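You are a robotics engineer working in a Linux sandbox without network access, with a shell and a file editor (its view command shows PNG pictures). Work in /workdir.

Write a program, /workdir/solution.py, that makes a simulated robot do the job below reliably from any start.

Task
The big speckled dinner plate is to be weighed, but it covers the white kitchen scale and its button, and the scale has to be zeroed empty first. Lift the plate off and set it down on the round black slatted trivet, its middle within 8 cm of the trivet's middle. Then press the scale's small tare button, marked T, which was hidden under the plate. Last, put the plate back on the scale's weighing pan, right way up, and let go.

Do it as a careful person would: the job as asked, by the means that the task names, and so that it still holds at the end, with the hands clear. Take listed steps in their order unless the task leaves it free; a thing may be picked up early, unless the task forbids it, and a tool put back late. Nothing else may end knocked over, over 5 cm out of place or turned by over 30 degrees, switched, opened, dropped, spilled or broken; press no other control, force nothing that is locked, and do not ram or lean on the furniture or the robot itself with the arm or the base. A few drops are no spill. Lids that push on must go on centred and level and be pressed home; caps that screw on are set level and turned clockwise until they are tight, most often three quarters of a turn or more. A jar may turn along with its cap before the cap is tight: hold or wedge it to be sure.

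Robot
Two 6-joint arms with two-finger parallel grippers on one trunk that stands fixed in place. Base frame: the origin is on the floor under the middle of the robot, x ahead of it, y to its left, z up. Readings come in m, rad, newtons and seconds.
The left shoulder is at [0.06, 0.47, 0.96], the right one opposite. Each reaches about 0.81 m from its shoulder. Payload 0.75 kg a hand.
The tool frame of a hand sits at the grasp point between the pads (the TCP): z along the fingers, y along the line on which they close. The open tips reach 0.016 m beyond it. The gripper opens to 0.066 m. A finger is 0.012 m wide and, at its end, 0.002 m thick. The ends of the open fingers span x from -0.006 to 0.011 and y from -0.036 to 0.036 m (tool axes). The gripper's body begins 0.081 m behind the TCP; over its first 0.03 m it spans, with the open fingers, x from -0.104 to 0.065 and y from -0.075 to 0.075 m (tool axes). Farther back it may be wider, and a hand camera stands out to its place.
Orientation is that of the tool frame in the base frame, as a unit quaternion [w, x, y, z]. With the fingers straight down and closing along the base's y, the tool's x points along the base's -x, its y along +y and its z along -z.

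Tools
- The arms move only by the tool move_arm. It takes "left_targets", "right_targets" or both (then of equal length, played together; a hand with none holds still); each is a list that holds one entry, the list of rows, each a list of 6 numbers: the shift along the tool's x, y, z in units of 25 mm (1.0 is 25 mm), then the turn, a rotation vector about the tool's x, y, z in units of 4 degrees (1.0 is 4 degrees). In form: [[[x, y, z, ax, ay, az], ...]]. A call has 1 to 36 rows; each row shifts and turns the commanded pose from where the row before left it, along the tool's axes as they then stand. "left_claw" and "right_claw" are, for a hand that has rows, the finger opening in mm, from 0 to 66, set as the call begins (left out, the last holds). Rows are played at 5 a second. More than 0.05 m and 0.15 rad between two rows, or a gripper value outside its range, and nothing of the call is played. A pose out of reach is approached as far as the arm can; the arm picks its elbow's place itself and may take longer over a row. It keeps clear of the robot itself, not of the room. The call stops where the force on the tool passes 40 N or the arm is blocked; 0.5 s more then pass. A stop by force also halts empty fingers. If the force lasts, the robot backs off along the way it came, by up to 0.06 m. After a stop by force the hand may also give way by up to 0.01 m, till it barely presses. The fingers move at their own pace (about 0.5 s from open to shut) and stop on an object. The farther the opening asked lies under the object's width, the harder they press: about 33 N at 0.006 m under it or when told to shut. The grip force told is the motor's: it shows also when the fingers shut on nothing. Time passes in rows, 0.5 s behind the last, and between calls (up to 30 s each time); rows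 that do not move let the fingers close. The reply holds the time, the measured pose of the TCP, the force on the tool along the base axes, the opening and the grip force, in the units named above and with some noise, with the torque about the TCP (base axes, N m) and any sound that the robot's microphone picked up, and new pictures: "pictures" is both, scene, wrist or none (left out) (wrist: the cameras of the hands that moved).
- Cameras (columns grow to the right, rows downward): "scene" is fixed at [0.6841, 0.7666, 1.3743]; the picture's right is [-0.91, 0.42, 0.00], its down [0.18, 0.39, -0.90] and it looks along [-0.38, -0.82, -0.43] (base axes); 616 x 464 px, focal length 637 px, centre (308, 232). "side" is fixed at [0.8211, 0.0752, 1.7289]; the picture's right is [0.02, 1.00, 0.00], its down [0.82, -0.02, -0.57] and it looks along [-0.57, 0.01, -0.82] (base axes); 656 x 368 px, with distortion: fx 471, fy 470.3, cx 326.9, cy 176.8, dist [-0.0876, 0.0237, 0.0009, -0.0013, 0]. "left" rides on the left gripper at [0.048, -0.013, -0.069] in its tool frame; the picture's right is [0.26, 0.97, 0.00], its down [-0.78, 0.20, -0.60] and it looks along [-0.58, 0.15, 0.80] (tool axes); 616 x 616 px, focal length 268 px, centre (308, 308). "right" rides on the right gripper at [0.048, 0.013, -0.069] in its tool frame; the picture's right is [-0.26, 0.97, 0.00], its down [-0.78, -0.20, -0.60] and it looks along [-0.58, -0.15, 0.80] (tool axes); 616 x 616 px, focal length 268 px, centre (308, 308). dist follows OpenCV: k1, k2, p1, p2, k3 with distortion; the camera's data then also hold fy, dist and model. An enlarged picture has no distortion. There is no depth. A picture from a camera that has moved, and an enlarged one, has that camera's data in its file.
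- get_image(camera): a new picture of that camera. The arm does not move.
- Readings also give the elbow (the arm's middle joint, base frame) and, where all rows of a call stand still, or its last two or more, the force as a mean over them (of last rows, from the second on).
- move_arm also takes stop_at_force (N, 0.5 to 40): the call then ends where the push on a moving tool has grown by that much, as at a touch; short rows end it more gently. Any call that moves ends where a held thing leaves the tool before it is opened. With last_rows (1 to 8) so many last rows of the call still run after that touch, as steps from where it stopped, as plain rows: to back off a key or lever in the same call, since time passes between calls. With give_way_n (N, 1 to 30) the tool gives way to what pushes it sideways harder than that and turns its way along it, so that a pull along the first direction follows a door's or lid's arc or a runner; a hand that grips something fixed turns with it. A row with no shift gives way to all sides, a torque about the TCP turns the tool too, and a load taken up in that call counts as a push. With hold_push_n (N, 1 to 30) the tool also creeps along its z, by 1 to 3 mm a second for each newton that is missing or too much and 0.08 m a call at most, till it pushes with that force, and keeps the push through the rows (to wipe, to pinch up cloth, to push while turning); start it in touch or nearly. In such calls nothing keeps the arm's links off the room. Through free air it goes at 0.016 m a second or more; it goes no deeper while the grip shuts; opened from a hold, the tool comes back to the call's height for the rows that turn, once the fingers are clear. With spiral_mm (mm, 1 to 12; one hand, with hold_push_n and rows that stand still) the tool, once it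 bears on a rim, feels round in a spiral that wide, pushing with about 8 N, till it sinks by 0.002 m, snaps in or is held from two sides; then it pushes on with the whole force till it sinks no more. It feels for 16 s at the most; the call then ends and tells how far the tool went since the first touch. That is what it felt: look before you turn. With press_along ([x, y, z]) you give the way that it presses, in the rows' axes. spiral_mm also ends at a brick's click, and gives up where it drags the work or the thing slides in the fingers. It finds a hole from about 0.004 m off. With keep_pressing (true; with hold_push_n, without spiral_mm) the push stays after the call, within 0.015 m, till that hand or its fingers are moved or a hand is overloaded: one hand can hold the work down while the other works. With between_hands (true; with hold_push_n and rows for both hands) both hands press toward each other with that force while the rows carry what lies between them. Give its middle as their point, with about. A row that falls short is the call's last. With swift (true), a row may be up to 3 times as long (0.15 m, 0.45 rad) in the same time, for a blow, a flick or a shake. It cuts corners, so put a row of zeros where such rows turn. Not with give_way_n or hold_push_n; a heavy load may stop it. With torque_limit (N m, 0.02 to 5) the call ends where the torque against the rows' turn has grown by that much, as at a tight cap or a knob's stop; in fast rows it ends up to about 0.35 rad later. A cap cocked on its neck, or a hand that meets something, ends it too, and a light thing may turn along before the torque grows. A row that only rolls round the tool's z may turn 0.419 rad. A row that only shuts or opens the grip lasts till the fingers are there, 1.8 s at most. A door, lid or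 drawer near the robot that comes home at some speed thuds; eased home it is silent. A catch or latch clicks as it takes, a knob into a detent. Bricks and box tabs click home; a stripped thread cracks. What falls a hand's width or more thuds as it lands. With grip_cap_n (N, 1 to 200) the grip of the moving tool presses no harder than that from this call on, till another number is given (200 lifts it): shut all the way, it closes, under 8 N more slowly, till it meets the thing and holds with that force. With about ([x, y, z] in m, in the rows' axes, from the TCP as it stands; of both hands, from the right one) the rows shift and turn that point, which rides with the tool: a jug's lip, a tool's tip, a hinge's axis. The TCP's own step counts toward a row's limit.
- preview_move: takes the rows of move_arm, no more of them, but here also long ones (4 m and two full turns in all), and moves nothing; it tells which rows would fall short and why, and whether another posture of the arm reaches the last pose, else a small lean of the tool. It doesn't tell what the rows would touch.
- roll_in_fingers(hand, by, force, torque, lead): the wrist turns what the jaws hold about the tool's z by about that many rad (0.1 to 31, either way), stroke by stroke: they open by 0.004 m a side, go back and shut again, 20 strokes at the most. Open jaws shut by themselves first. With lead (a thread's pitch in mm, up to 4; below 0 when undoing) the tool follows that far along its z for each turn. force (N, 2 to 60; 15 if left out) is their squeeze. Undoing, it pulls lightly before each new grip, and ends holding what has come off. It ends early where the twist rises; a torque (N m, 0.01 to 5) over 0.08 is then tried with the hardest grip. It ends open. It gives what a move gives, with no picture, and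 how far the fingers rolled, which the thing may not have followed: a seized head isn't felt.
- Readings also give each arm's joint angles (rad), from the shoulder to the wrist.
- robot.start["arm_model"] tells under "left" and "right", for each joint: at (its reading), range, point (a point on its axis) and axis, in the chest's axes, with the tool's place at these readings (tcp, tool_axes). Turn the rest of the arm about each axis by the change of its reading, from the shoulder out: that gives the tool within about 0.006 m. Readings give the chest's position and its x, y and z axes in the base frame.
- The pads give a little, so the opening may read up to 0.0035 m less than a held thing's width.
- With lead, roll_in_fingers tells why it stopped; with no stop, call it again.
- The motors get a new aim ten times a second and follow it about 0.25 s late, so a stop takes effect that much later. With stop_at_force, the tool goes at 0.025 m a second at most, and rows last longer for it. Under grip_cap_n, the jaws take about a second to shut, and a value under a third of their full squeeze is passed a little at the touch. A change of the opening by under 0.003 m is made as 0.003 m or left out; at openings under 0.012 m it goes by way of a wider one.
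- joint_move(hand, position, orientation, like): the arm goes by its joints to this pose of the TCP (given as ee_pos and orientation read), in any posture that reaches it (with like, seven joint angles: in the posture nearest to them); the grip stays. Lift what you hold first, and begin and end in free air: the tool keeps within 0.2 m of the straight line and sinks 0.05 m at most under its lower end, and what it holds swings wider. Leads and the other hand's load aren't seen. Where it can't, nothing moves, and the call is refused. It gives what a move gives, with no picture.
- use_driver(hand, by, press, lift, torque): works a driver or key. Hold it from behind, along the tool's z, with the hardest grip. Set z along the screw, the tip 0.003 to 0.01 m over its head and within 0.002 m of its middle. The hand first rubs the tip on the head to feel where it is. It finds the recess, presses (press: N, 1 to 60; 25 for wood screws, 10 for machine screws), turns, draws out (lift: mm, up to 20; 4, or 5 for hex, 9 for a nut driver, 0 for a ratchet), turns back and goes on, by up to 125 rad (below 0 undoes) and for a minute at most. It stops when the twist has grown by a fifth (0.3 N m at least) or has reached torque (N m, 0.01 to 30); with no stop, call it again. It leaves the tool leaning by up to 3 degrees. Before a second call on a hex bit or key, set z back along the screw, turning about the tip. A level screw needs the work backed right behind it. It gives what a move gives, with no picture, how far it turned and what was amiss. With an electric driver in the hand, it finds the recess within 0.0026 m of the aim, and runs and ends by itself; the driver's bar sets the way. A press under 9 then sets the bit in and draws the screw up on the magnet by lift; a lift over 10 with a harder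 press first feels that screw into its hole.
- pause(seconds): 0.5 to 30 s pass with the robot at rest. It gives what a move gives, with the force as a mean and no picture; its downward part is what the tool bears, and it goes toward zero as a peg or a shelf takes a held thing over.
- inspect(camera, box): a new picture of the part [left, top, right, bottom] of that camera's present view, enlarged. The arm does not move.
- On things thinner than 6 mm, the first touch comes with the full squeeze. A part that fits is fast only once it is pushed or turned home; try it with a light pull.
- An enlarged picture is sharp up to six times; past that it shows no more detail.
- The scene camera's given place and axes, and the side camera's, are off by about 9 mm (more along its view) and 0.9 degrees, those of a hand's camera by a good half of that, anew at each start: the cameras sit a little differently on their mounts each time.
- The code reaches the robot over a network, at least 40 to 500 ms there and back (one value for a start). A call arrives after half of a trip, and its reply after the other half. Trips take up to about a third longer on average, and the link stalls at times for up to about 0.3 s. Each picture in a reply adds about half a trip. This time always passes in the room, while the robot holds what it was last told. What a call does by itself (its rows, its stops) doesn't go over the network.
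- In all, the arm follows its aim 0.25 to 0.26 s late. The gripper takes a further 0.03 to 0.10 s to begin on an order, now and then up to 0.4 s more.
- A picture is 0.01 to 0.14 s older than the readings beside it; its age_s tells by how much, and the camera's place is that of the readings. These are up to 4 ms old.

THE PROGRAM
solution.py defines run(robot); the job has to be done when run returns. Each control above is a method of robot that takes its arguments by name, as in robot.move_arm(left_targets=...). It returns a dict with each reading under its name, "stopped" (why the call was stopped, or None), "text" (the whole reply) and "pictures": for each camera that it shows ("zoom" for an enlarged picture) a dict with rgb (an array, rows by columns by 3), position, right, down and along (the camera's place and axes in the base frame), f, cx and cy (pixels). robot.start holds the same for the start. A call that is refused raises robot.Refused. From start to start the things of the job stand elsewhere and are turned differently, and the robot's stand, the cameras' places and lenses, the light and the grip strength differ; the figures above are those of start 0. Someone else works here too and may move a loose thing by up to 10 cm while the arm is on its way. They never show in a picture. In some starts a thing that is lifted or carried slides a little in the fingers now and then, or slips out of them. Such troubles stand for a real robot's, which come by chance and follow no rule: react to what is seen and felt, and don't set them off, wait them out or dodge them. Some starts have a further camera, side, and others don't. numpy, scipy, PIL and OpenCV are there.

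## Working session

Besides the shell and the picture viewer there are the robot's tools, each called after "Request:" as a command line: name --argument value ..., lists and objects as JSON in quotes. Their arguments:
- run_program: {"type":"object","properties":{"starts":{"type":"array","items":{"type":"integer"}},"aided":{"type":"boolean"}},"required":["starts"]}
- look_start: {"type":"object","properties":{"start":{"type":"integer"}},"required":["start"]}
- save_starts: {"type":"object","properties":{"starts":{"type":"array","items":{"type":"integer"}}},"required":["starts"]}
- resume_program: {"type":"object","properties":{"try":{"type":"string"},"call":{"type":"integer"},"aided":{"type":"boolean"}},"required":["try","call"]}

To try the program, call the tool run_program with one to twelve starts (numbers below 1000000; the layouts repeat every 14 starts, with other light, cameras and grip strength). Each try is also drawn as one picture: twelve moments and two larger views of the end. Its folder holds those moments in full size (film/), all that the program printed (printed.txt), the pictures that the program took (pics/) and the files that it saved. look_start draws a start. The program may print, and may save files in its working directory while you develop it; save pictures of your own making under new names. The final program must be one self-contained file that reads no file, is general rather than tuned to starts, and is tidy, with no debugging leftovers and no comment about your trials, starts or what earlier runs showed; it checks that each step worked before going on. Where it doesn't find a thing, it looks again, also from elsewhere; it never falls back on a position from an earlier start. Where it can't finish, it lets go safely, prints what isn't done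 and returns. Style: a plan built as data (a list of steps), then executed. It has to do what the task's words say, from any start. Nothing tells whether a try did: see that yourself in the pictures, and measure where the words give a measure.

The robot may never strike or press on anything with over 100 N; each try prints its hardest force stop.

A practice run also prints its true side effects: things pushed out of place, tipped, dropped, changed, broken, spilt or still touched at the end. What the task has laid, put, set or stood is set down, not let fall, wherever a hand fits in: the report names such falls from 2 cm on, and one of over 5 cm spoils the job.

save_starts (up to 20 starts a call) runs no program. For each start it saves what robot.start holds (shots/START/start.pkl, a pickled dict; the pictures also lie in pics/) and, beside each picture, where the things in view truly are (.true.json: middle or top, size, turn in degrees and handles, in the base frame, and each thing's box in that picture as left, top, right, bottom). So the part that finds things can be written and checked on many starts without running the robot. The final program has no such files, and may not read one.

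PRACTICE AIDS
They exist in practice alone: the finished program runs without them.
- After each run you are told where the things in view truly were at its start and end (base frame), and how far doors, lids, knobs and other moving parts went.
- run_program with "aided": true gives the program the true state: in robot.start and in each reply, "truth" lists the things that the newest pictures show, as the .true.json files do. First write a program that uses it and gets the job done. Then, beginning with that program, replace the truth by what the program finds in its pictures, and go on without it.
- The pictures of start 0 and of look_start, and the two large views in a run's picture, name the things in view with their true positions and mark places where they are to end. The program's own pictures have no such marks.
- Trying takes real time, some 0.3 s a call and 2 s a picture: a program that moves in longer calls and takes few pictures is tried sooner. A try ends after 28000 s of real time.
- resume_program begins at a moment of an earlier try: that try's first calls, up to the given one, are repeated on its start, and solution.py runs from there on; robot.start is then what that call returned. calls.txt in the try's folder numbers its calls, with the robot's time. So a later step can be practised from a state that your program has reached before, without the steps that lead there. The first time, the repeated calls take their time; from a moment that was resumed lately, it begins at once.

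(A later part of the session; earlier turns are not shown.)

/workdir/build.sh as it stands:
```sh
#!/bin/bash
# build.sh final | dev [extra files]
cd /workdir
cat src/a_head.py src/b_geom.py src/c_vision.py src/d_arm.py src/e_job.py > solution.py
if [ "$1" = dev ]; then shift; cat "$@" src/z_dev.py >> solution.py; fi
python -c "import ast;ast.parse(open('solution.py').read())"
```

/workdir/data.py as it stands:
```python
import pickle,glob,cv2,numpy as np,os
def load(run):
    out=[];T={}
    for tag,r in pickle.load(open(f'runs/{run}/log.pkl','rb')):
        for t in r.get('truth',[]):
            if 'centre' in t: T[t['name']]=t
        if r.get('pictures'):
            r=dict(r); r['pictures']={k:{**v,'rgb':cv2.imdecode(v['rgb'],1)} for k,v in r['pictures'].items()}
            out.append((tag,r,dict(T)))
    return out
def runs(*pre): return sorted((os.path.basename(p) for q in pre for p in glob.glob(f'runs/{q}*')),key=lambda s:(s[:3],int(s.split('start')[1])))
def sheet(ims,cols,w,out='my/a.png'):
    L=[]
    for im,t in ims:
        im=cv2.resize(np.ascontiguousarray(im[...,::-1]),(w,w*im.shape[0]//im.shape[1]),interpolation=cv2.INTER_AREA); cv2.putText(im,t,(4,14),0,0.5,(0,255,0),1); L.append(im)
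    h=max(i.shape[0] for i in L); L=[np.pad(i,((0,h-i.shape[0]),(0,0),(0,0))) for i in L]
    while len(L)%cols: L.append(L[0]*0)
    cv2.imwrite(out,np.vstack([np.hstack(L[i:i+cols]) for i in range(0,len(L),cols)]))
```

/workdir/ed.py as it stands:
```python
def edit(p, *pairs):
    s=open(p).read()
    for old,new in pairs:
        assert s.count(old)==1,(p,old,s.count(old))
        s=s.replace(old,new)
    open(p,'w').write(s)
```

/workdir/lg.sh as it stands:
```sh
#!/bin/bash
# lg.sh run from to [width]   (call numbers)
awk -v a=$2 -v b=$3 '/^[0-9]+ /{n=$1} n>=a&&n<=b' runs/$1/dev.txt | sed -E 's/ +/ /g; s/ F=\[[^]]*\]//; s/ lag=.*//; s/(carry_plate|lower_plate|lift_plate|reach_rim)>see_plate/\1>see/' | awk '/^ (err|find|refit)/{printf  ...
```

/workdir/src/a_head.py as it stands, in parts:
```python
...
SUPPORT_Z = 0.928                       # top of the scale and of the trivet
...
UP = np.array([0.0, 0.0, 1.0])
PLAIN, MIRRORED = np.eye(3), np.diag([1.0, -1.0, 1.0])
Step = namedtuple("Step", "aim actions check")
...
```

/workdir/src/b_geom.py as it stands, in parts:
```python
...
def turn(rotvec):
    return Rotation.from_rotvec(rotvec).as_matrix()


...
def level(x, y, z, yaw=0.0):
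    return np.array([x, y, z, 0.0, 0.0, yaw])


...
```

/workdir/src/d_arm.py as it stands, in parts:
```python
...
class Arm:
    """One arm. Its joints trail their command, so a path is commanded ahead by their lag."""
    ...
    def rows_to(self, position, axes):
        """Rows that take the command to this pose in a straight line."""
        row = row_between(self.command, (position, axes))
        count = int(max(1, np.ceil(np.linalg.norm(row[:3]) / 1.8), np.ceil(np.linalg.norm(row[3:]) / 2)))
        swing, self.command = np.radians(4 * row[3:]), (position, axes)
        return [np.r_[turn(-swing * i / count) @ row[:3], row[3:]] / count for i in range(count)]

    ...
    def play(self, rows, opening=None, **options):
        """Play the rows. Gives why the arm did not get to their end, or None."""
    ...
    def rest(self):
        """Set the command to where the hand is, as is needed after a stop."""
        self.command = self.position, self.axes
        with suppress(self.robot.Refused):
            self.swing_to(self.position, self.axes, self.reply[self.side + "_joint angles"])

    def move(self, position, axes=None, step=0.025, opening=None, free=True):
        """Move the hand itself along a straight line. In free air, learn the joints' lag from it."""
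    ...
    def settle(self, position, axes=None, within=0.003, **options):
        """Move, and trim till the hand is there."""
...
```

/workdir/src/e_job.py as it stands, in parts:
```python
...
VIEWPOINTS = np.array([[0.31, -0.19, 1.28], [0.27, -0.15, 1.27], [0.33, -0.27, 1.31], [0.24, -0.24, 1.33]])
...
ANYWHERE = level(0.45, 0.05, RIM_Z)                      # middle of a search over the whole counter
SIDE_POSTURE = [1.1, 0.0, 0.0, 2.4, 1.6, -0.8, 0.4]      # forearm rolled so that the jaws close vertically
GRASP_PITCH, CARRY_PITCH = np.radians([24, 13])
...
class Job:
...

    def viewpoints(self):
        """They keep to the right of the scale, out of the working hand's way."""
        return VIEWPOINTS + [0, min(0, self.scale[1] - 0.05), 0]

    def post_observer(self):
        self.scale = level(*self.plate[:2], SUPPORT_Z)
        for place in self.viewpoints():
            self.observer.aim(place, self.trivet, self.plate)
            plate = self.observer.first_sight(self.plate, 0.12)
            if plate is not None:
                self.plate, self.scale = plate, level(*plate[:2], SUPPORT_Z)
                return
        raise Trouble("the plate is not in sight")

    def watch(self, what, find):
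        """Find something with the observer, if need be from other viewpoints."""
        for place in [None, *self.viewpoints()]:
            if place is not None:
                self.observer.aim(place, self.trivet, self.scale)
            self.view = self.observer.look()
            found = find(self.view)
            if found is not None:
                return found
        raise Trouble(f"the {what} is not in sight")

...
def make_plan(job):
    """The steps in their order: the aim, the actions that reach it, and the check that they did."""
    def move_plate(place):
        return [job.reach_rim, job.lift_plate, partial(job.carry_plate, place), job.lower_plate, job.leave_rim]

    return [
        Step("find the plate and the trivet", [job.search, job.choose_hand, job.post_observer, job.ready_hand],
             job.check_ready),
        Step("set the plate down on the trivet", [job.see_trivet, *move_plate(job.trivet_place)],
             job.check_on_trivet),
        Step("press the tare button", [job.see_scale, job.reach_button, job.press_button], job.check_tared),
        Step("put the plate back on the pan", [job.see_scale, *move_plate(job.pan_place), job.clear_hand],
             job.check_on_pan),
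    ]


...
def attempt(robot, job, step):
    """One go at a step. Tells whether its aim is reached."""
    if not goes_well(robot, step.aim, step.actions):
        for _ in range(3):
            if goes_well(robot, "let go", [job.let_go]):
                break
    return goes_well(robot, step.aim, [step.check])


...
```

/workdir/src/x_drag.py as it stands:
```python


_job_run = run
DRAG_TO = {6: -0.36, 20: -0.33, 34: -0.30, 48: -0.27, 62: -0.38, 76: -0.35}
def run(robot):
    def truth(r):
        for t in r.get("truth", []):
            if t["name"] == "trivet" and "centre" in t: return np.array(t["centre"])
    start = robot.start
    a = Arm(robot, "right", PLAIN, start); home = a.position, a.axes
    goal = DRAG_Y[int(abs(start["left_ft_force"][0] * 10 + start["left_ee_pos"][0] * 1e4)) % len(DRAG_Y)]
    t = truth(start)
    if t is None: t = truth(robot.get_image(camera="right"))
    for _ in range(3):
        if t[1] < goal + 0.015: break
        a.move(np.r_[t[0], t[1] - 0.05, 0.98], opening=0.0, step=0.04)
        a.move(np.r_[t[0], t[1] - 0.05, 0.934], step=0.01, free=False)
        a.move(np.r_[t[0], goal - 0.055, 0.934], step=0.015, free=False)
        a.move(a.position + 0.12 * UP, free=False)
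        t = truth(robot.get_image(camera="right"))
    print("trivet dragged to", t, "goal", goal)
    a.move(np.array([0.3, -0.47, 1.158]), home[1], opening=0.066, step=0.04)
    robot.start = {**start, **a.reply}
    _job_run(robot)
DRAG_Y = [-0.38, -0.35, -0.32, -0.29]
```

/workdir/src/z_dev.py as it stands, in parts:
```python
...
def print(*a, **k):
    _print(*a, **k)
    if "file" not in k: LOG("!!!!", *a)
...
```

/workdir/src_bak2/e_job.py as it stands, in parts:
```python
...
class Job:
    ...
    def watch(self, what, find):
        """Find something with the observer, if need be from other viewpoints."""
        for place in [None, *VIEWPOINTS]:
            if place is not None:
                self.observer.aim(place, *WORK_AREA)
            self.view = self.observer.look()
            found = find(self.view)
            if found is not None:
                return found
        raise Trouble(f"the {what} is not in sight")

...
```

View /workdir/runs/027_start6/film.png

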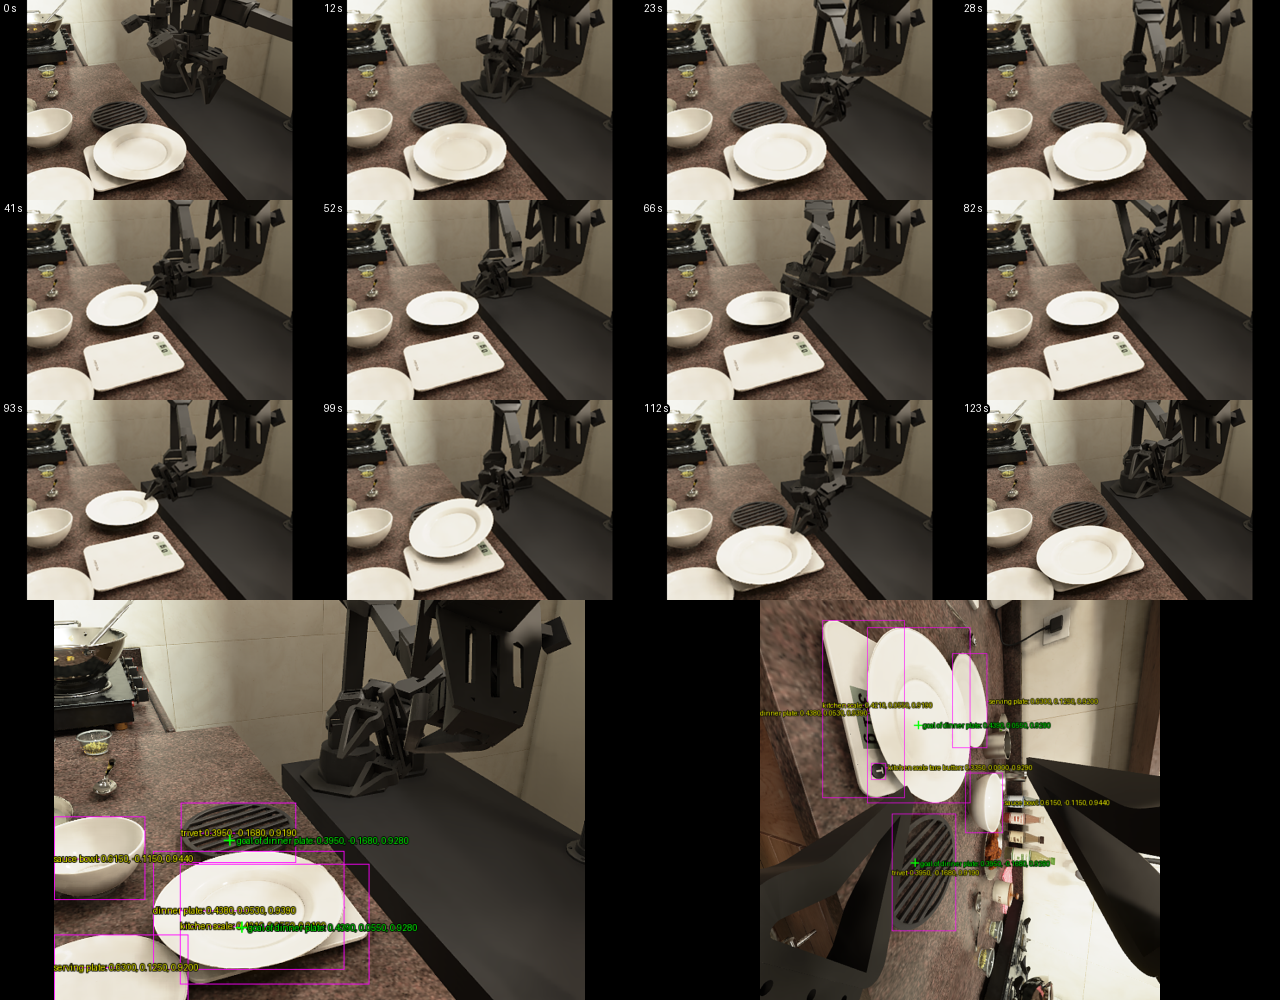

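```bash
cd /workdir && python - <<'EOF'
import pickle,glob,numpy as np
np.set_printoptions(precision=2,suppress=True,linewidth=200)
for run in ('027_start9','027_start6','027_start3'):
    L=pickle.load(open(f'runs/{run}/log.pkl','rb'))
    for tag,q in L[:12]:
        if not q.get('pictures') and 'right_joint angles' in q: print(run,q['n'],tag,np.array(q['right_joint angles']), [l for l in q['text'].split('\n') if ':' not in l[:22]][:3])
J=[]
for d in sorted(glob.glob('runs/02[1-5]_*')):
    L=pickle.load(open(d+'/log.pkl','rb'))
    J.append([q['left_joint angles'] for tag,q in L if tag=='ready_hand'][0])
J=np.array(J); print(len(J),J.min(0),J.max(0))
EOF
```

```text
027_start9 2 search [0.69 0.15 0.   0.85 0.22 1.7  0.4 ] ["right joints allow a turn about the tool's z of: [2.618, -3.316]"]
027_start9 6 post_observer [0.7  0.15 0.   0.85 0.22 1.7  0.4 ] ["left joints allow a turn about the tool's z of: [2.443, -3.491]"]
027_start9 8 ready_hand [ 1.28  0.87  0.    0.33 -0.25  1.23  1.9 ] []
027_start9 9 ready_hand [ 1.28  0.89  0.    0.33 -0.25  1.21  1.91] ["right joints allow a turn about the tool's z of: [1.047, -4.887]"]
027_start9 10 ready_hand [ 1.28  0.89  0.    0.32 -0.25  1.21  1.91] ["right joints allow a turn about the tool's z of: [1.047, -4.887]"]
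027_start9 12 ready_hand>spot [ 1.28  0.89  0.    0.3  -0.25  1.23  1.9 ] ["right joints allow a turn about the tool's z of: [1.047, -4.887]"]
027_start6 2 search [0.67 0.15 0.   0.84 0.24 1.7  0.38] ["right joints allow a turn about the tool's z of: [2.618, -3.316]"]
027_start6 6 post_observer [0.67 0.15 0.   0.85 0.24 1.69 0.38] ["left joints allow a turn about the tool's z of: [2.967, -2.967]"]
027_start6 8 ready_hand [ 1.3   0.42  0.    1.07  2.62 -1.15 -0.72] []
027_start6 9 ready_hand [ 1.3   0.42  0.    1.06  2.62 -1.15 -0.73] ["right joints allow a turn about the tool's z of: [3.665, -2.269]"]
027_start6 10 ready_hand [ 1.3   0.42  0.    1.06  2.62 -1.15 -0.73] ["right joints allow a turn about the tool's z of: [3.665, -2.269]"]
027_start6 12 ready_hand>spot [ 1.3   0.42  0.    1.05  2.62 -1.15 -0.73] ["right joints allow a turn about the tool's z of: [3.665, -2.269]"]
027_start3 2 search [0.67 0.14 0.   0.85 0.25 1.7  0.39] ["right joints allow a turn about the tool's z of: [2.618, -3.316]"]
027_start3 6 post_observer [0.67 0.13 0.   0.85 0.25 1.7  0.38] ["left joints allow a turn about the tool's z of: [2.618, -3.491]"]
027_start3 8 ready_hand [ 1.09  0.83  0.    0.3  -0.22  1.29  1.85] []
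027_start3 9 ready_hand [ 1.1   0.88  0.    0.22 -0.23  1.31  1.85] ['right hand out of reach, approached as far as the arm can: row 1 (row 1: the arm is stretched; short by 0.01 m and 0.0 rad)', "right joints allow a turn about the tool's z of: [1.222, -4.887]"]
027_start3 10 ready_hand [ 1.1   0.88  0.    0.23 -0.23  1.3   1.86] []
027_start3 11 let_go>clear_hand [ 1.1   0.88  0.    0.23 -0.23  1.3   1.86] ["right joints allow a turn about the tool's z of: [1.222, -4.887]"]
027_start3 12 let_go>clear_hand [ 1.1   0.88  0.    0.23 -0.23  1.3   1.86] ["right joints allow a turn about the tool's z of: [1.222, -4.887]"]Traceback (most recent call last):
  File "<stdin>", line 10, in <module>
KeyError: 'left_joint angles'
```

```bash
cd /workdir && python - <<'EOF'
import pickle,glob,numpy as np
np.set_printoptions(precision=2,suppress=True,linewidth=200)
J=[]
for d in sorted(glob.glob('runs/02[1-5]_*')):
    L=pickle.load(open(d+'/log.pkl','rb'))
    qs=[q for tag,q in L if tag=='ready_hand']
    if 'left_joint angles' not in qs[0]: print(d,[ (q['n'],q['text'][:60]) for q in qs[:2]])
    J.append([q['left_joint angles'] for q in qs if 'left_joint angles' in q][0])
J=np.array(J); print(len(J),J.min(0),J.max(0))
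EOF
```

```text
54 [ 0.81 -0.39  0.    1.27  2.56 -1.28 -0.9 ] [ 1.28  0.28  0.    2.01  2.75 -0.97 -0.47]
```

```bash
cd /workdir && python - <<'EOF'
from ed import edit
edit('src/e_job.py',
('''SIDE_POSTURE = [1.1, 0.0, 0.0, 2.4, 1.6, -0.8, 0.4]      # forearm''','''SIDE_POSTURE = [1.1, 0.2, 0.0, 1.3, 2.6, -1.1, -0.7]     # forearm'''))
EOF
./build.sh dev src/x_drag.py
```

```text
(no output)
```

Request:
run_program --starts '[6,20,34,48,62,76]' --aided true

```text
start 6: the program ran to its end; ended at 78 s after 84 calls; force stops 0; side effects: trivet was pushed out of place; picture: runs/028_start6/film.png
truly, at the start (base frame, m): dinner plate middle [0.399, 0.055, 0.939], turned -90.0 degrees; trivet top [0.395, -0.168, 0.928], turned 14.0 degrees; kitchen scale pan top [0.439, 0.055, 0.928], turned -90.0 degrees; trivet middle [0.395, -0.168, 0.919], turned 14.0 degrees; kitchen scale middle [0.421, 0.055, 0.919], turned -90.0 degrees; sauce bowl middle [0.615, -0.115, 0.944], turned -90.0 degrees; serving plate middle [0.63, 0.125, 0.92], turned -90.0 degrees
truly, at the end (base frame, m): dinner plate middle [0.399, 0.055, 0.939], turned -90.0 degrees; trivet top [0.387, -0.307, 0.928], turned 22.0 degrees; kitchen scale pan top [0.439, 0.055, 0.928], turned -90.0 degrees; kitchen scale middle [0.421, 0.055, 0.919], turned -90.0 degrees; serving plate middle [0.63, 0.125, 0.92], turned -90.0 degrees; sauce bowl middle [0.615, -0.115, 0.944], turned -90.0 degrees; trivet middle [0.387, -0.307, 0.919], turned 22.0 degrees
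truly, parts that move: top drawer unit drawer slides from 0 (shut) to 475 (open) mm: 0 at the start, 0 to 0 on the way, 0 at the end; second drawer unit drawer slides from 0 (shut) to 475 (open) mm: 0 at the start, 0 to 0 on the way, 0 at the end
trivet dragged to [ 0.387 -0.307  0.919] goal -0.32
While trying to set the plate down on the trivet: the trivet is not in sight
While trying to set the plate down on the trivet: the plate is not at its place
While trying to set the plate down on the trivet: the trivet is not in sight
While trying to set the plate down on the trivet: the plate is not at its place
While trying to set the plate down on the trivet: the trivet is not in sight
While trying to set the plate down on the trivet: the plate is not at its place
While trying to set the plate down on the trivet: the trivet is not in sight
While trying to set the plate down on the trivet: the plate is not at its place
While trying to set the plate down on the trivet: the trivet is not in sight
While trying to set the plate down on the trivet: the plate is not at its place
Not done: set the plate down on the trivet; press the tare button; put the plate back on the pan

start 20: the program ran to its end; ended at 146 s after 138 calls; force stops 0; side effects: none; picture: runs/028_start20/film.png
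truly, at the start (base frame, m): dinner plate middle [0.399, 0.055, 0.939], turned -90.0 degrees; trivet top [0.395, -0.168, 0.928], turned 14.0 degrees; kitchen scale pan top [0.439, 0.055, 0.928], turned -90.0 degrees; trivet middle [0.395, -0.168, 0.919], turned 14.0 degrees; kitchen scale middle [0.421, 0.055, 0.919], turned -90.0 degrees; sauce bowl middle [0.615, -0.115, 0.944], turned -90.0 degrees; serving plate middle [0.63, 0.125, 0.92], turned -90.0 degrees
truly, at the end (base frame, m): dinner plate middle [0.433, 0.055, 0.939], turned -88.0 degrees; trivet top [0.395, -0.169, 0.928], turned 14.0 degrees; kitchen scale tare button middle [0.335, 0.0, 0.929], slid to -0.0 (shut 0.0, open 0.002); kitchen scale pan top [0.439, 0.055, 0.928], turned -90.0 degrees; kitchen scale middle [0.421, 0.055, 0.919], turned -90.0 degrees; trivet middle [0.395, -0.169, 0.919], turned 14.0 degrees; serving plate middle [0.63, 0.125, 0.92], turned -90.0 degrees; sauce bowl middle [0.615, -0.115, 0.944], turned -90.0 degrees; teaspoon middle [0.64, 0.295, 0.917], turned -10.0 degrees
truly, parts that move: top drawer unit drawer slides from 0 (shut) to 475 (open) mm: 0 at the start, 0 to 0 on the way, 0 at the end; second drawer unit drawer slides from 0 (shut) to 475 (open) mm: 0 at the start, 0 to 0 on the way, 0 at the end; right pan cupboard door turns from 0 (shut) to 108 (open) degrees: 0 at the start, 0 to 0 on the way, 0 at the end; kitchen scale tare button slides from 0 (shut) to 2 (open) mm: -0 at the start, -0 to 2 on the way, -0 at the end
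trivet dragged to [ 0.395 -0.169  0.919] goal -0.38
Done: the plate is back on the zeroed scale.

start 34: the program ran to its end; ended at 180 s after 134 calls; force stops 0; side effects: none; picture: runs/028_start34/film.png
truly, at the start (base frame, m): dinner plate middle [0.399, 0.055, 0.939], turned -90.0 degrees; trivet top [0.395, -0.168, 0.928], turned 14.0 degrees; kitchen scale pan top [0.439, 0.055, 0.928], turned -90.0 degrees; trivet middle [0.395, -0.168, 0.919], turned 14.0 degrees; kitchen scale middle [0.421, 0.055, 0.919], turned -90.0 degrees; sauce bowl middle [0.615, -0.115, 0.944], turned -90.0 degrees; serving plate middle [0.63, 0.125, 0.92], turned -90.0 degrees
truly, at the end (base frame, m): dinner plate middle [0.436, 0.055, 0.939], turned -89.0 degrees; trivet top [0.395, -0.17, 0.928], turned 14.0 degrees; kitchen scale tare button middle [0.335, 0.0, 0.929], slid to -0.0 (shut 0.0, open 0.002); kitchen scale pan top [0.439, 0.055, 0.928], turned -90.0 degrees; kitchen scale middle [0.421, 0.055, 0.919], turned -90.0 degrees; trivet middle [0.395, -0.17, 0.919], turned 14.0 degrees; sauce bowl middle [0.615, -0.115, 0.944], turned -90.0 degrees; serving plate middle [0.63, 0.125, 0.92], turned -90.0 degrees
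truly, parts that move: top drawer unit drawer slides from 0 (shut) to 475 (open) mm: 0 at the start, 0 to 0 on the way, 0 at the end; second drawer unit drawer slides from 0 (shut) to 475 (open) mm: 0 at the start, 0 to 0 on the way, 0 at the end; right pan cupboard door turns from 0 (shut) to 108 (open) degrees: 0 at the start, 0 to 0 on the way, 0 at the end; kitchen scale tare button slides from 0 (shut) to 2 (open) mm: -0 at the start, -0 to 2 on the way, -0 at the end
trivet dragged to [ 0.395 -0.17   0.919] goal -0.29
Done: the plate is back on the zeroed scale.

start 48: the program ran to its end; ended at 160 s after 137 calls; force stops 0; side effects: none; picture: runs/028_start48/film.png
truly, at the start (base frame, m): dinner plate middle [0.399, 0.055, 0.939], turned -90.0 degrees; trivet top [0.395, -0.168, 0.928], turned 14.0 degrees; kitchen scale pan top [0.439, 0.055, 0.928], turned -90.0 degrees; trivet middle [0.395, -0.168, 0.919], turned 14.0 degrees; kitchen scale middle [0.421, 0.055, 0.919], turned -90.0 degrees; sauce bowl middle [0.615, -0.115, 0.944], turned -90.0 degrees; serving plate middle [0.63, 0.125, 0.92], turned -90.0 degrees; tablespoon middle [0.575, -0.485, 0.919], turned 82.0 degrees; fried fish piece middle [0.691, -0.305, 0.928], turned -179.0 degrees; top drawer unit drawer middle [0.512, -0.415, 0.779], slid to 0.0 (shut 0.0, open 0.475)
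truly, at the end (base frame, m): dinner plate middle [0.436, 0.058, 0.939], turned -84.0 degrees; trivet top [0.395, -0.175, 0.928], turned 14.0 degrees; kitchen scale tare button middle [0.335, 0.0, 0.929], slid to -0.0 (shut 0.0, open 0.002); kitchen scale pan top [0.439, 0.055, 0.928], turned -90.0 degrees; kitchen scale middle [0.421, 0.055, 0.919], turned -90.0 degrees; trivet middle [0.395, -0.175, 0.919], turned 14.0 degrees; serving plate middle [0.63, 0.125, 0.92], turned -90.0 degrees; sauce bowl middle [0.615, -0.115, 0.944], turned -90.0 degrees
truly, parts that move: top drawer unit drawer slides from 0 (shut) to 475 (open) mm: 0 at the start, 0 to 0 on the way, 0 at the end; second drawer unit drawer slides from 0 (shut) to 475 (open) mm: 0 at the start, 0 to 0 on the way, 0 at the end; right pan cupboard door turns from 0 (shut) to 108 (open) degrees: 0 at the start, 0 to 0 on the way, 0 at the end; kitchen scale tare button slides from 0 (shut) to 2 (open) mm: -0 at the start, -0 to 2 on the way, -0 at the end
trivet dragged to [ 0.395 -0.175  0.919] goal -0.35
Done: the plate is back on the zeroed scale.

start 62: the program ran to its end; ended at 151 s after 134 calls; force stops 0; side effects: none; picture: runs/028_start62/film.png
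truly, at the start (base frame, m): dinner plate middle [0.399, 0.055, 0.939], turned -90.0 degrees; trivet top [0.395, -0.168, 0.928], turned 14.0 degrees; kitchen scale pan top [0.439, 0.055, 0.928], turned -90.0 degrees; trivet middle [0.395, -0.168, 0.919], turned 14.0 degrees; kitchen scale middle [0.421, 0.055, 0.919], turned -90.0 degrees; sauce bowl middle [0.615, -0.115, 0.944], turned -90.0 degrees; serving plate middle [0.63, 0.125, 0.92], turned -90.0 degrees; tablespoon middle [0.575, -0.485, 0.919], turned 82.0 degrees; fried fish piece middle [0.691, -0.305, 0.928], turned -179.0 degrees
truly, at the end (base frame, m): dinner plate middle [0.433, 0.057, 0.939], turned -84.0 degrees; trivet top [0.395, -0.17, 0.928], turned 14.0 degrees; kitchen scale tare button middle [0.335, 0.0, 0.929], slid to -0.0 (shut 0.0, open 0.002); kitchen scale pan top [0.439, 0.055, 0.928], turned -90.0 degrees; kitchen scale middle [0.421, 0.055, 0.919], turned -90.0 degrees; trivet middle [0.395, -0.17, 0.919], turned 14.0 degrees; sauce bowl middle [0.615, -0.115, 0.944], turned -90.0 degrees; serving plate middle [0.63, 0.125, 0.92], turned -90.0 degrees
truly, parts that move: top drawer unit drawer slides from 0 (shut) to 475 (open) mm: 0 at the start, 0 to 0 on the way, 0 at the end; second drawer unit drawer slides from 0 (shut) to 475 (open) mm: 0 at the start, 0 to 0 on the way, 0 at the end; right pan cupboard door turns from 0 (shut) to 108 (open) degrees: 0 at the start, 0 to 0 on the way, 0 at the end; kitchen scale tare button slides from 0 (shut) to 2 (open) mm: -0 at the start, -0 to 2 on the way, -0 at the end
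trivet dragged to [ 0.395 -0.17   0.919] goal -0.35
Done: the plate is back on the zeroed scale.

start 76: the program ran to its end; ended at 149 s after 134 calls; force stops 0; side effects: none; picture: runs/028_start76/film.png
truly, at the start (base frame, m): dinner plate middle [0.399, 0.055, 0.939], turned -90.0 degrees; trivet top [0.395, -0.168, 0.928], turned 14.0 degrees; kitchen scale pan top [0.439, 0.055, 0.928], turned -90.0 degrees; trivet middle [0.395, -0.168, 0.919], turned 14.0 degrees; kitchen scale middle [0.421, 0.055, 0.919], turned -90.0 degrees; sauce bowl middle [0.615, -0.115, 0.944], turned -90.0 degrees; serving plate middle [0.63, 0.125, 0.92], turned -90.0 degrees; tablespoon middle [0.575, -0.485, 0.919], turned 82.0 degrees; fried fish piece middle [0.691, -0.305, 0.928], turned -179.0 degrees
truly, at the end (base frame, m): dinner plate middle [0.434, 0.058, 0.939], turned -78.0 degrees; trivet top [0.395, -0.169, 0.928], turned 14.0 degrees; kitchen scale tare button middle [0.335, 0.0, 0.929], slid to -0.0 (shut 0.0, open 0.002); kitchen scale pan top [0.439, 0.055, 0.928], turned -90.0 degrees; kitchen scale middle [0.421, 0.055, 0.919], turned -90.0 degrees; trivet middle [0.395, -0.169, 0.919], turned 14.0 degrees; serving plate middle [0.63, 0.125, 0.92], turned -90.0 degrees; sauce bowl middle [0.615, -0.115, 0.944], turned -90.0 degrees
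truly, parts that move: top drawer unit drawer slides from 0 (shut) to 475 (open) mm: 0 at the start, 0 to 0 on the way, 0 at the end; second drawer unit drawer slides from 0 (shut) to 475 (open) mm: 0 at the start, 0 to 0 on the way, 0 at the end; right pan cupboard door turns from 0 (shut) to 108 (open) degrees: 0 at the start, 0 to 0 on the way, 0 at the end; kitchen scale tare button slides from 0 (shut) to 2 (open) mm: -0 at the start, -0 to 2 on the way, -0 at the end
trivet dragged to [ 0.395 -0.169  0.919] goal -0.35
Done: the plate is back on the zeroed scale.
```

```bash
cd /workdir && ./lg.sh 028_start6 1 34 170; cat shown.py
```

```text
1 t=2.0 r [0.401, -0.2152, 0.9847] w=0.0 gf=16.8 plate=([0.399, 0.055, 0.939], 0, -90.0) trivet=([0.395, -0.168, 0.919], 0, 14.0) scale=([0.421, 0.055, 0.919], 0, -90.0)
2 t=4.0 r [0.3943, -0.2193, 0.9437] w=0.0 gf=16.7 
3 t=7.0 r [0.3937, -0.3676, 0.9438] w=0.0 gf=16.4 trivet=([0.387, -0.284, 0.919], 0, 20.0)
4 t=8.8 r [0.3975, -0.3717, 1.0648] w=0.0 gf=16.9 trivet=([0.387, -0.285, 0.919], 0, 20.0)
5 PIC right
6 t=10.3 r [0.3861, -0.3353, 0.9797] w=0.0 gf=17.0 
7 t=12.1 r [0.3856, -0.3339, 0.9438] w=0.0 gf=17.0 
8 t=13.5 r [0.3866, -0.3678, 0.9442] w=0.0 gf=16.6 trivet=([0.387, -0.306, 0.919], 0, 22.0)
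9 t=15.3 r [0.3882, -0.3725, 1.0669] w=0.0 gf=16.7 trivet=([0.387, -0.307, 0.919], 0, 22.0)
10 PIC right
!!!! trivet dragged to [ 0.387 -0.307 0.919] goal -0.32
11 t=17.1 r [0.3, -0.4747, 1.1574] w=0.0655 gf=0.0 
12 __init__ PIC right
13 t=20.2 search r [0.3689, -0.1591, 1.2396] w=0.0655 gf=0.2 
14 search PIC right find_discs -> [0.6842 0.1836 0.8954] [-0.3 -3.4 0. ]
15 search PIC right find_trivet -> [ 0.385 -0.2975 0.928 ] [0. 0. 0.]
16 choose_hand PIC left
17 t=23.7 post_observer l [0.3533, 0.2519, 1.2447] w=0.0659 gf=0.0 
18 post_observer PIC left find_discs -> [ 0.4036 -0.0504 0.9596] [ 0.8 -0.9 -0. ]
19 t=28.1 ready_hand r [0.3024, 0.0561, 1.0839] w=0.0655 gf=0.1 
20 t=29.1 ready_hand r [0.3001, 0.0549, 1.0866] w=0.0655 gf=0.1  err=[-1.1 1.1 -1.8] rot=[0.4 0.2 0.2]
21 t=30.0 ready_hand r [0.3001, 0.0551, 1.0871] w=0.0655 gf=0.1 
22 ready_hand PIC right
 camera_offset -> [-0.001 0.0028 0.0012]
23 t=32.5 ready_hand>spot r [0.3, 0.0566, 1.0894] w=0.0655 gf=0.0  err=[-1.2 -0.6 1. ] rot=[-0.2 -0.1 -0.1]
24 ready_hand>spot PIC right find_discs -> [ 0.4019 -0.046 0.9562] [ 2.7 -2.6 -0. ]
25 see_trivet PIC left find_trivet -> None
26 t=34.2 see_trivet l [0.3567, 0.2432, 1.2433] w=0.0659 gf=0.0 
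27 see_trivet PIC left find_trivet -> None
28 t=35.6 see_trivet l [0.3223, 0.2059, 1.2377] w=0.0659 gf=0.1 
29 see_trivet PIC left find_trivet -> None
30 t=37.4 see_trivet l [0.3736, 0.3209, 1.275] w=0.0659 gf=0.1 
31 see_trivet PIC left find_trivet -> None
32 t=39.1 see_trivet l [0.2958, 0.2939, 1.3001] w=0.0659 gf=0.0 
33 see_trivet PIC left find_trivet -> None
!!!! While trying to set the plate down on the trivet: the trivet is not in sight
34 t=40.4 let_go>clear_hand r [0.3004, 0.0564, 1.0925] w=0.0655 gf=0.1  err=[0.4 0.2 3.1] rot=[-0.4 -0.1 -0. ]

import sys
from data import *
# shown.py run cols width crop(y0:y1:x0:x1 or -) n n n
D={r['n']:(tag,r) for tag,r,T in load(sys.argv[1])}
c=[0,616,0,616] if sys.argv[4]=='-' else [int(v) for v in sys.argv[4].split(':')]
sheet([(list(D[int(n)][1]['pictures'].values())[0]['rgb'][c[0]:c[1],c[2]:c[3]],n+' '+D[int(n)][0]) for n in sys.argv[5:]],int(sys.argv[2]),int(sys.argv[3]))
```

```bash
cd /workdir && python shown.py 028_start6 2 560 - 15 25
```

```text
(no output)
```

View /workdir/my/a.png

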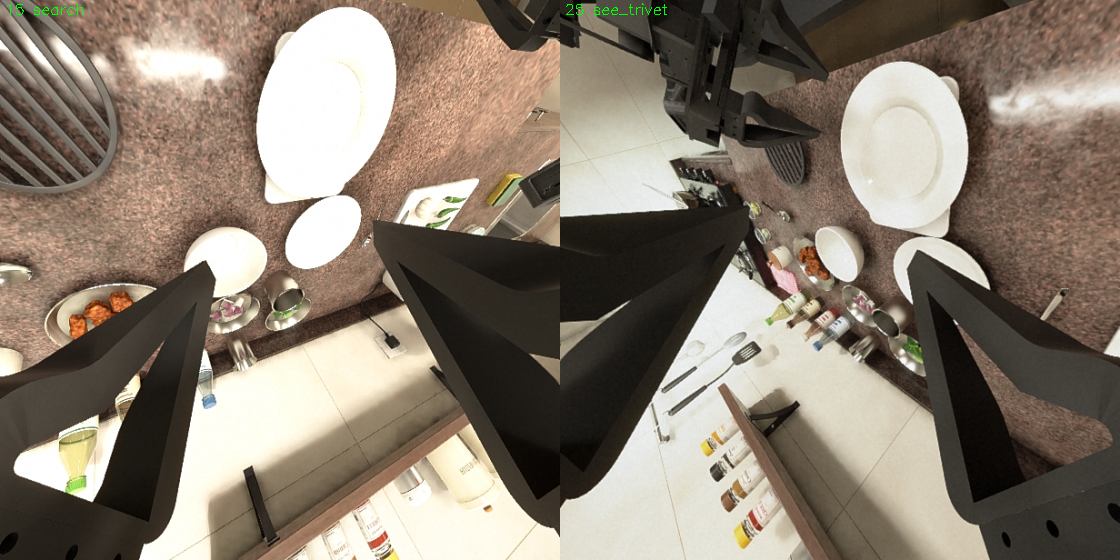

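```bash
cd /workdir && python - <<'EOF'
from ed import edit
edit('src/e_job.py',
('''    def viewpoints(self):
        """They keep to the right of the scale, out of the working hand's way."""
        return VIEWPOINTS + [0, min(0, self.scale[1] - 0.05), 0]

    def post_observer(self):
        self.scale = level(*self.plate[:2], SUPPORT_Z)
        for place in self.viewpoints():
''','''    def post_observer(self):
        for place in VIEWPOINTS:
'''),
('''[None, *self.viewpoints()]''','''[None, *VIEWPOINTS]'''),
('''    def move_plate(place):
        return [job.reach_rim, job.lift_plate, partial(job.carry_plate, place), job.lower_plate, job.leave_rim]
''','''    def move_plate(place):
        return [job.lift_plate, partial(job.carry_plate, place), job.lower_plate, job.leave_rim]
'''),
('''[job.see_trivet, *move_plate(job.trivet_place)]''','''[job.reach_rim, job.see_trivet, *move_plate(job.trivet_place)]'''),
('''        Step("put the plate back on the pan", [job.see_scale, *move_plate(job.pan_place), job.clear_hand],
             job.check_on_pan),''','''        Step("put the plate back on the pan",
             [job.see_scale, job.reach_rim, *move_plate(job.pan_place), job.clear_hand], job.check_on_pan),'''))
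edit('src/x_drag.py',
('''    for _ in range(3):
''','''    for k in range(4):
        z = 0.930 - 0.004 * k
'''),
('''t[1] - 0.05, 0.934]''','''t[1] - 0.05, z]'''),
('''goal - 0.055, 0.934]''','''goal - 0.055, z]'''))
EOF
./build.sh dev src/x_drag.py
```

```text
(no output)
```

Request:
run_program --starts '[6,20,34,48]' --aided true

```text
start 6: the program crashed; ended at 14 s after 8 calls; force stops 1, the hardest at 40 N; side effects: trivet was pushed out of place; trivet is still touched; picture: runs/029_start6/film.png
truly, at the start (base frame, m): dinner plate middle [0.399, 0.055, 0.939], turned -90.0 degrees; trivet top [0.395, -0.168, 0.928], turned 14.0 degrees; kitchen scale pan top [0.439, 0.055, 0.928], turned -90.0 degrees; trivet middle [0.395, -0.168, 0.919], turned 14.0 degrees; kitchen scale middle [0.421, 0.055, 0.919], turned -90.0 degrees; sauce bowl middle [0.615, -0.115, 0.944], turned -90.0 degrees; serving plate middle [0.63, 0.125, 0.92], turned -90.0 degrees
truly, at the end (base frame, m): dinner plate middle [0.399, 0.055, 0.939], turned -90.0 degrees; trivet top [0.394, -0.24, 0.928], turned 16.0 degrees; kitchen scale pan top [0.439, 0.055, 0.928], turned -90.0 degrees; trivet middle [0.394, -0.24, 0.919], turned 16.0 degrees; kitchen scale middle [0.421, 0.055, 0.919], turned -90.0 degrees; tablespoon middle [0.575, -0.485, 0.919], turned 82.0 degrees; sauce bowl middle [0.615, -0.115, 0.944], turned -90.0 degrees; fried fish piece middle [0.691, -0.305, 0.928], turned -179.0 degrees; fried fish piece middle [0.702, -0.347, 0.927], turned 112.0 degrees; fried fish piece middle [0.737, -0.341, 0.925], turned -83.0 degrees; second drawer unit drawer middle [0.512, -0.415, 0.635], slid to 0.0 (shut 0.0, open 0.475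); steel plate middle [0.745, -0.325, 0.92], turned -90.0 degrees; fried fish piece middle [0.734, -0.389, 0.925], turned -19.0 degrees; fried fish piece middle [0.775, -0.333, 0.924], turned -88.0 degrees; serving plate middle [0.63, 0.125, 0.92], turned -90.0 degrees; chilli seed bowl middle [0.59, -0.65, 0.929], turned -90.0 degrees
truly, parts that move: top drawer unit drawer slides from 0 (shut) to 475 (open) mm: 0 at the start, 0 to 0 on the way, 0 at the end; second drawer unit drawer slides from 0 (shut) to 475 (open) mm: 0 at the start, 0 to 0 on the way, 0 at the end
Traceback (most recent call last):
  File "solution.py", line 977, in run
    try: _run(Spy(robot))
         ~~~~^^^^^^^^^^^^
  File "solution.py", line 915, in run
    a.move(np.r_[t[0], t[1] - 0.05, z], step=0.01, free=False)
    ~~~~~~^^^^^^^^^^^^^^^^^^^^^^^^^^^^^^^^^^^^^^^^^^^^^^^^^^^^
  File "solution.py", line 962, in _logged_move
    _move(self, position, axes, **kw)
    ~~~~~^^^^^^^^^^^^^^^^^^^^^^^^^^^^
  File "solution.py", line 417, in move
    raise Trouble(f"the {self.side} arm stopped: {stopped}")
<run_path>.Trouble: the right arm stopped: stopped in row 7 (right hand): the force on the tool passed its limit at 40 N (the readings are from after the stop); the commanded pose is now the measured one

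start 20: the program crashed; ended at 34 s after 18 calls; force stops 1, the hardest at 41 N; side effects: trivet is still touched; picture: runs/029_start20/film.png
truly, at the start (base frame, m): dinner plate middle [0.399, 0.055, 0.939], turned -90.0 degrees; trivet top [0.395, -0.168, 0.928], turned 14.0 degrees; kitchen scale pan top [0.439, 0.055, 0.928], turned -90.0 degrees; trivet middle [0.395, -0.168, 0.919], turned 14.0 degrees; kitchen scale middle [0.421, 0.055, 0.919], turned -90.0 degrees; sauce bowl middle [0.615, -0.115, 0.944], turned -90.0 degrees; serving plate middle [0.63, 0.125, 0.92], turned -90.0 degrees
truly, at the end (base frame, m): dinner plate middle [0.399, 0.055, 0.939], turned -90.0 degrees; trivet top [0.402, -0.165, 0.928], turned 15.0 degrees; kitchen scale pan top [0.439, 0.055, 0.928], turned -90.0 degrees; trivet middle [0.402, -0.165, 0.919], turned 15.0 degrees; sauce bowl middle [0.615, -0.115, 0.944], turned -90.0 degrees; kitchen scale middle [0.421, 0.055, 0.919], turned -90.0 degrees; tablespoon middle [0.575, -0.485, 0.919], turned 82.0 degrees; fried fish piece middle [0.691, -0.305, 0.928], turned -179.0 degrees; fried fish piece middle [0.737, -0.341, 0.925], turned -83.0 degrees; steel plate middle [0.745, -0.325, 0.92], turned -90.0 degrees; second drawer unit drawer middle [0.512, -0.415, 0.635], slid to 0.0 (shut 0.0, open 0.475); fried fish piece middle [0.775, -0.333, 0.924], turned -88.0 degrees; serving plate middle [0.63, 0.125, 0.92], turned -90.0 degrees; onion piece middle [0.796, -0.109, 0.925], turned 127.0 degrees; onion piece middle [0.802, -0.078, 0.918], turned -120.0 degrees; fried fish piece middle [0.793, -0.373, 0.927], turned 50.0 degrees
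truly, parts that move: top drawer unit drawer slides from 0 (shut) to 475 (open) mm: 0 at the start, 0 to 0 on the way, 0 at the end; second drawer unit drawer slides from 0 (shut) to 475 (open) mm: 0 at the start, 0 to 0 on the way, 0 at the end; third drawer unit drawer slides from 0 (shut) to 475 (open) mm: 0 at the start, 0 to 0 on the way, 0 at the end
Traceback (most recent call last):
  File "solution.py", line 977, in run
    try: _run(Spy(robot))
         ~~~~^^^^^^^^^^^^
  File "solution.py", line 915, in run
    a.move(np.r_[t[0], t[1] - 0.05, z], step=0.01, free=False)
    ~~~~~~^^^^^^^^^^^^^^^^^^^^^^^^^^^^^^^^^^^^^^^^^^^^^^^^^^^^
  File "solution.py", line 962, in _logged_move
    _move(self, position, axes, **kw)
    ~~~~~^^^^^^^^^^^^^^^^^^^^^^^^^^^^
  File "solution.py", line 417, in move
    raise Trouble(f"the {self.side} arm stopped: {stopped}")
<run_path>.Trouble: the right arm stopped: stopped in row 8 (right hand): the force on the tool passed its limit at 41 N (the readings are from after the stop); the commanded pose is now the measured one

start 34: the program crashed; ended at 25 s after 13 calls; force stops 1, the hardest at 40 N; side effects: trivet is still touched; picture: runs/029_start34/film.png
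truly, at the start (base frame, m): dinner plate middle [0.399, 0.055, 0.939], turned -90.0 degrees; trivet top [0.395, -0.168, 0.928], turned 14.0 degrees; kitchen scale pan top [0.439, 0.055, 0.928], turned -90.0 degrees; trivet middle [0.395, -0.168, 0.919], turned 14.0 degrees; kitchen scale middle [0.421, 0.055, 0.919], turned -90.0 degrees; sauce bowl middle [0.615, -0.115, 0.944], turned -90.0 degrees; serving plate middle [0.63, 0.125, 0.92], turned -90.0 degrees
truly, at the end (base frame, m): dinner plate middle [0.399, 0.055, 0.939], turned -90.0 degrees; trivet top [0.395, -0.185, 0.928], turned 14.0 degrees; kitchen scale pan top [0.439, 0.055, 0.928], turned -90.0 degrees; trivet middle [0.395, -0.185, 0.919], turned 14.0 degrees; kitchen scale middle [0.421, 0.055, 0.919], turned -90.0 degrees; sauce bowl middle [0.615, -0.115, 0.944], turned -90.0 degrees; tablespoon middle [0.575, -0.485, 0.919], turned 82.0 degrees; fried fish piece middle [0.691, -0.305, 0.928], turned -179.0 degrees; fried fish piece middle [0.702, -0.347, 0.927], turned 112.0 degrees; fried fish piece middle [0.735, -0.296, 0.927], turned 15.0 degrees; fried fish piece middle [0.737, -0.341, 0.925], turned -83.0 degrees; steel plate middle [0.745, -0.325, 0.92], turned -90.0 degrees; second drawer unit drawer middle [0.512, -0.415, 0.635], slid to 0.0 (shut 0.0, open 0.475); fried fish piece middle [0.775, -0.333, 0.924], turned -88.0 degrees; serving plate middle [0.63, 0.125, 0.92], turned -90.0 degrees; onion piece middle [0.796, -0.109, 0.925], turned 127.0 degrees
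truly, parts that move: top drawer unit drawer slides from 0 (shut) to 475 (open) mm: 0 at the start, 0 to 0 on the way, 0 at the end; second drawer unit drawer slides from 0 (shut) to 475 (open) mm: 0 at the start, 0 to 0 on the way, 0 at the end
Traceback (most recent call last):
  File "solution.py", line 977, in run
    try: _run(Spy(robot))
         ~~~~^^^^^^^^^^^^
  File "solution.py", line 915, in run
    a.move(np.r_[t[0], t[1] - 0.05, z], step=0.01, free=False)
    ~~~~~~^^^^^^^^^^^^^^^^^^^^^^^^^^^^^^^^^^^^^^^^^^^^^^^^^^^^
  File "solution.py", line 962, in _logged_move
    _move(self, position, axes, **kw)
    ~~~~~^^^^^^^^^^^^^^^^^^^^^^^^^^^^
  File "solution.py", line 417, in move
    raise Trouble(f"the {self.side} arm stopped: {stopped}")
<run_path>.Trouble: the right arm stopped: stopped in row 7 (right hand): the force on the tool passed its limit at 40 N (the readings are from after the stop); the commanded pose is now the measured one

start 48: the program crashed; ended at 24 s after 13 calls; force stops 1, the hardest at 40 N; side effects: trivet is still touched; picture: runs/029_start48/film.png
truly, at the start (base frame, m): dinner plate middle [0.399, 0.055, 0.939], turned -90.0 degrees; trivet top [0.395, -0.168, 0.928], turned 14.0 degrees; kitchen scale pan top [0.439, 0.055, 0.928], turned -90.0 degrees; trivet middle [0.395, -0.168, 0.919], turned 14.0 degrees; kitchen scale middle [0.421, 0.055, 0.919], turned -90.0 degrees; sauce bowl middle [0.615, -0.115, 0.944], turned -90.0 degrees; serving plate middle [0.63, 0.125, 0.92], turned -90.0 degrees; tablespoon middle [0.575, -0.485, 0.919], turned 82.0 degrees; fried fish piece middle [0.691, -0.305, 0.928], turned -179.0 degrees; top drawer unit drawer middle [0.512, -0.415, 0.779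], slid to 0.0 (shut 0.0, open 0.475)
truly, at the end (base frame, m): dinner plate middle [0.399, 0.055, 0.939], turned -90.0 degrees; trivet top [0.396, -0.191, 0.928], turned 14.0 degrees; kitchen scale pan top [0.439, 0.055, 0.928], turned -90.0 degrees; trivet middle [0.396, -0.191, 0.919], turned 14.0 degrees; kitchen scale middle [0.421, 0.055, 0.919], turned -90.0 degrees; sauce bowl middle [0.615, -0.115, 0.944], turned -90.0 degrees; tablespoon middle [0.575, -0.485, 0.919], turned 82.0 degrees; fried fish piece middle [0.691, -0.305, 0.928], turned -179.0 degrees; fried fish piece middle [0.702, -0.347, 0.927], turned 112.0 degrees; fried fish piece middle [0.737, -0.341, 0.925], turned -83.0 degrees; steel plate middle [0.745, -0.325, 0.92], turned -90.0 degrees; second drawer unit drawer middle [0.512, -0.415, 0.635], slid to 0.0 (shut 0.0, open 0.475); fried fish piece middle [0.775, -0.333, 0.924], turned -88.0 degrees; serving plate middle [0.63, 0.125, 0.92], turned -90.0 degrees; fried fish piece middle [0.793, -0.373, 0.927], turned 50.0 degrees; onion piece middle [0.802, -0.078, 0.918], turned -120.0 degrees
truly, parts that move: top drawer unit drawer slides from 0 (shut) to 475 (open) mm: 0 at the start, 0 to 0 on the way, 0 at the end; second drawer unit drawer slides from 0 (shut) to 475 (open) mm: 0 at the start, 0 to 0 on the way, 0 at the end
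Traceback (most recent call last):
  File "solution.py", line 977, in run
    try: _run(Spy(robot))
         ~~~~^^^^^^^^^^^^
  File "solution.py", line 915, in run
    a.move(np.r_[t[0], t[1] - 0.05, z], step=0.01, free=False)
    ~~~~~~^^^^^^^^^^^^^^^^^^^^^^^^^^^^^^^^^^^^^^^^^^^^^^^^^^^^
  File "solution.py", line 962, in _logged_move
    _move(self, position, axes, **kw)
    ~~~~~^^^^^^^^^^^^^^^^^^^^^^^^^^^^
  File "solution.py", line 417, in move
    raise Trouble(f"the {self.side} arm stopped: {stopped}")
<run_path>.Trouble: the right arm stopped: stopped in row 8 (right hand): the force on the tool passed its limit at 40 N (the readings are from after the stop); the commanded pose is now the measured one
```

```bash
cd /workdir && cat > src/x_drag.py <<'EOF'


_job_run = run
DRAG_Y = [-0.38, -0.35, -0.32, -0.29]
def run(robot):
    def truth(r):
        for t in r.get("truth", []):
            if t["name"] == "trivet" and "centre" in t: return np.array(t["centre"])
    start = robot.start
    a = Arm(robot, "right", PLAIN, start); home = a.axes
    goal = DRAG_Y[int(abs(start["left_ft_force"][0] * 10 + start["left_ee_pos"][0] * 1e4)) % len(DRAG_Y)]
    t = truth(start)
    if t is None: t = truth(robot.get_image(camera="right"))
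    across = turn(UP * np.pi / 2) @ home
    a.move(np.r_[a.position[0], -0.2, 1.12], across, step=0.035)
    for k in range(5):
        if t[1] < goal + 0.02: break
        y = t[1] + 0.097 + [0, 0.007, -0.007, 0.012, 0][k]
        a.settle(np.r_[t[0], y, 0.99], across, step=0.03)
        if not a.play(a.rows_to(a.command[0] - 0.062 * UP, a.command[1]), stop_at_force=15):
            with suppress(Trouble): a.move(np.r_[t[0], goal + 0.088, 0.934], across, step=0.015, free=False)
        else: a.rest()
        a.move(a.position + 0.14 * UP, free=False)
        t = next((v for v in (truth(robot.get_image(camera=c)) for c in ("right", "scene")) if v is not None), t)
    print("trivet dragged to", t, "goal", goal)
    a.move(np.array([0.3, -0.47, 1.158]), home, opening=0.066, step=0.04)
    robot.start = {**start, **a.reply}
    _job_run(robot)
EOF
./build.sh dev src/x_drag.py
```

```text
(no output)
```

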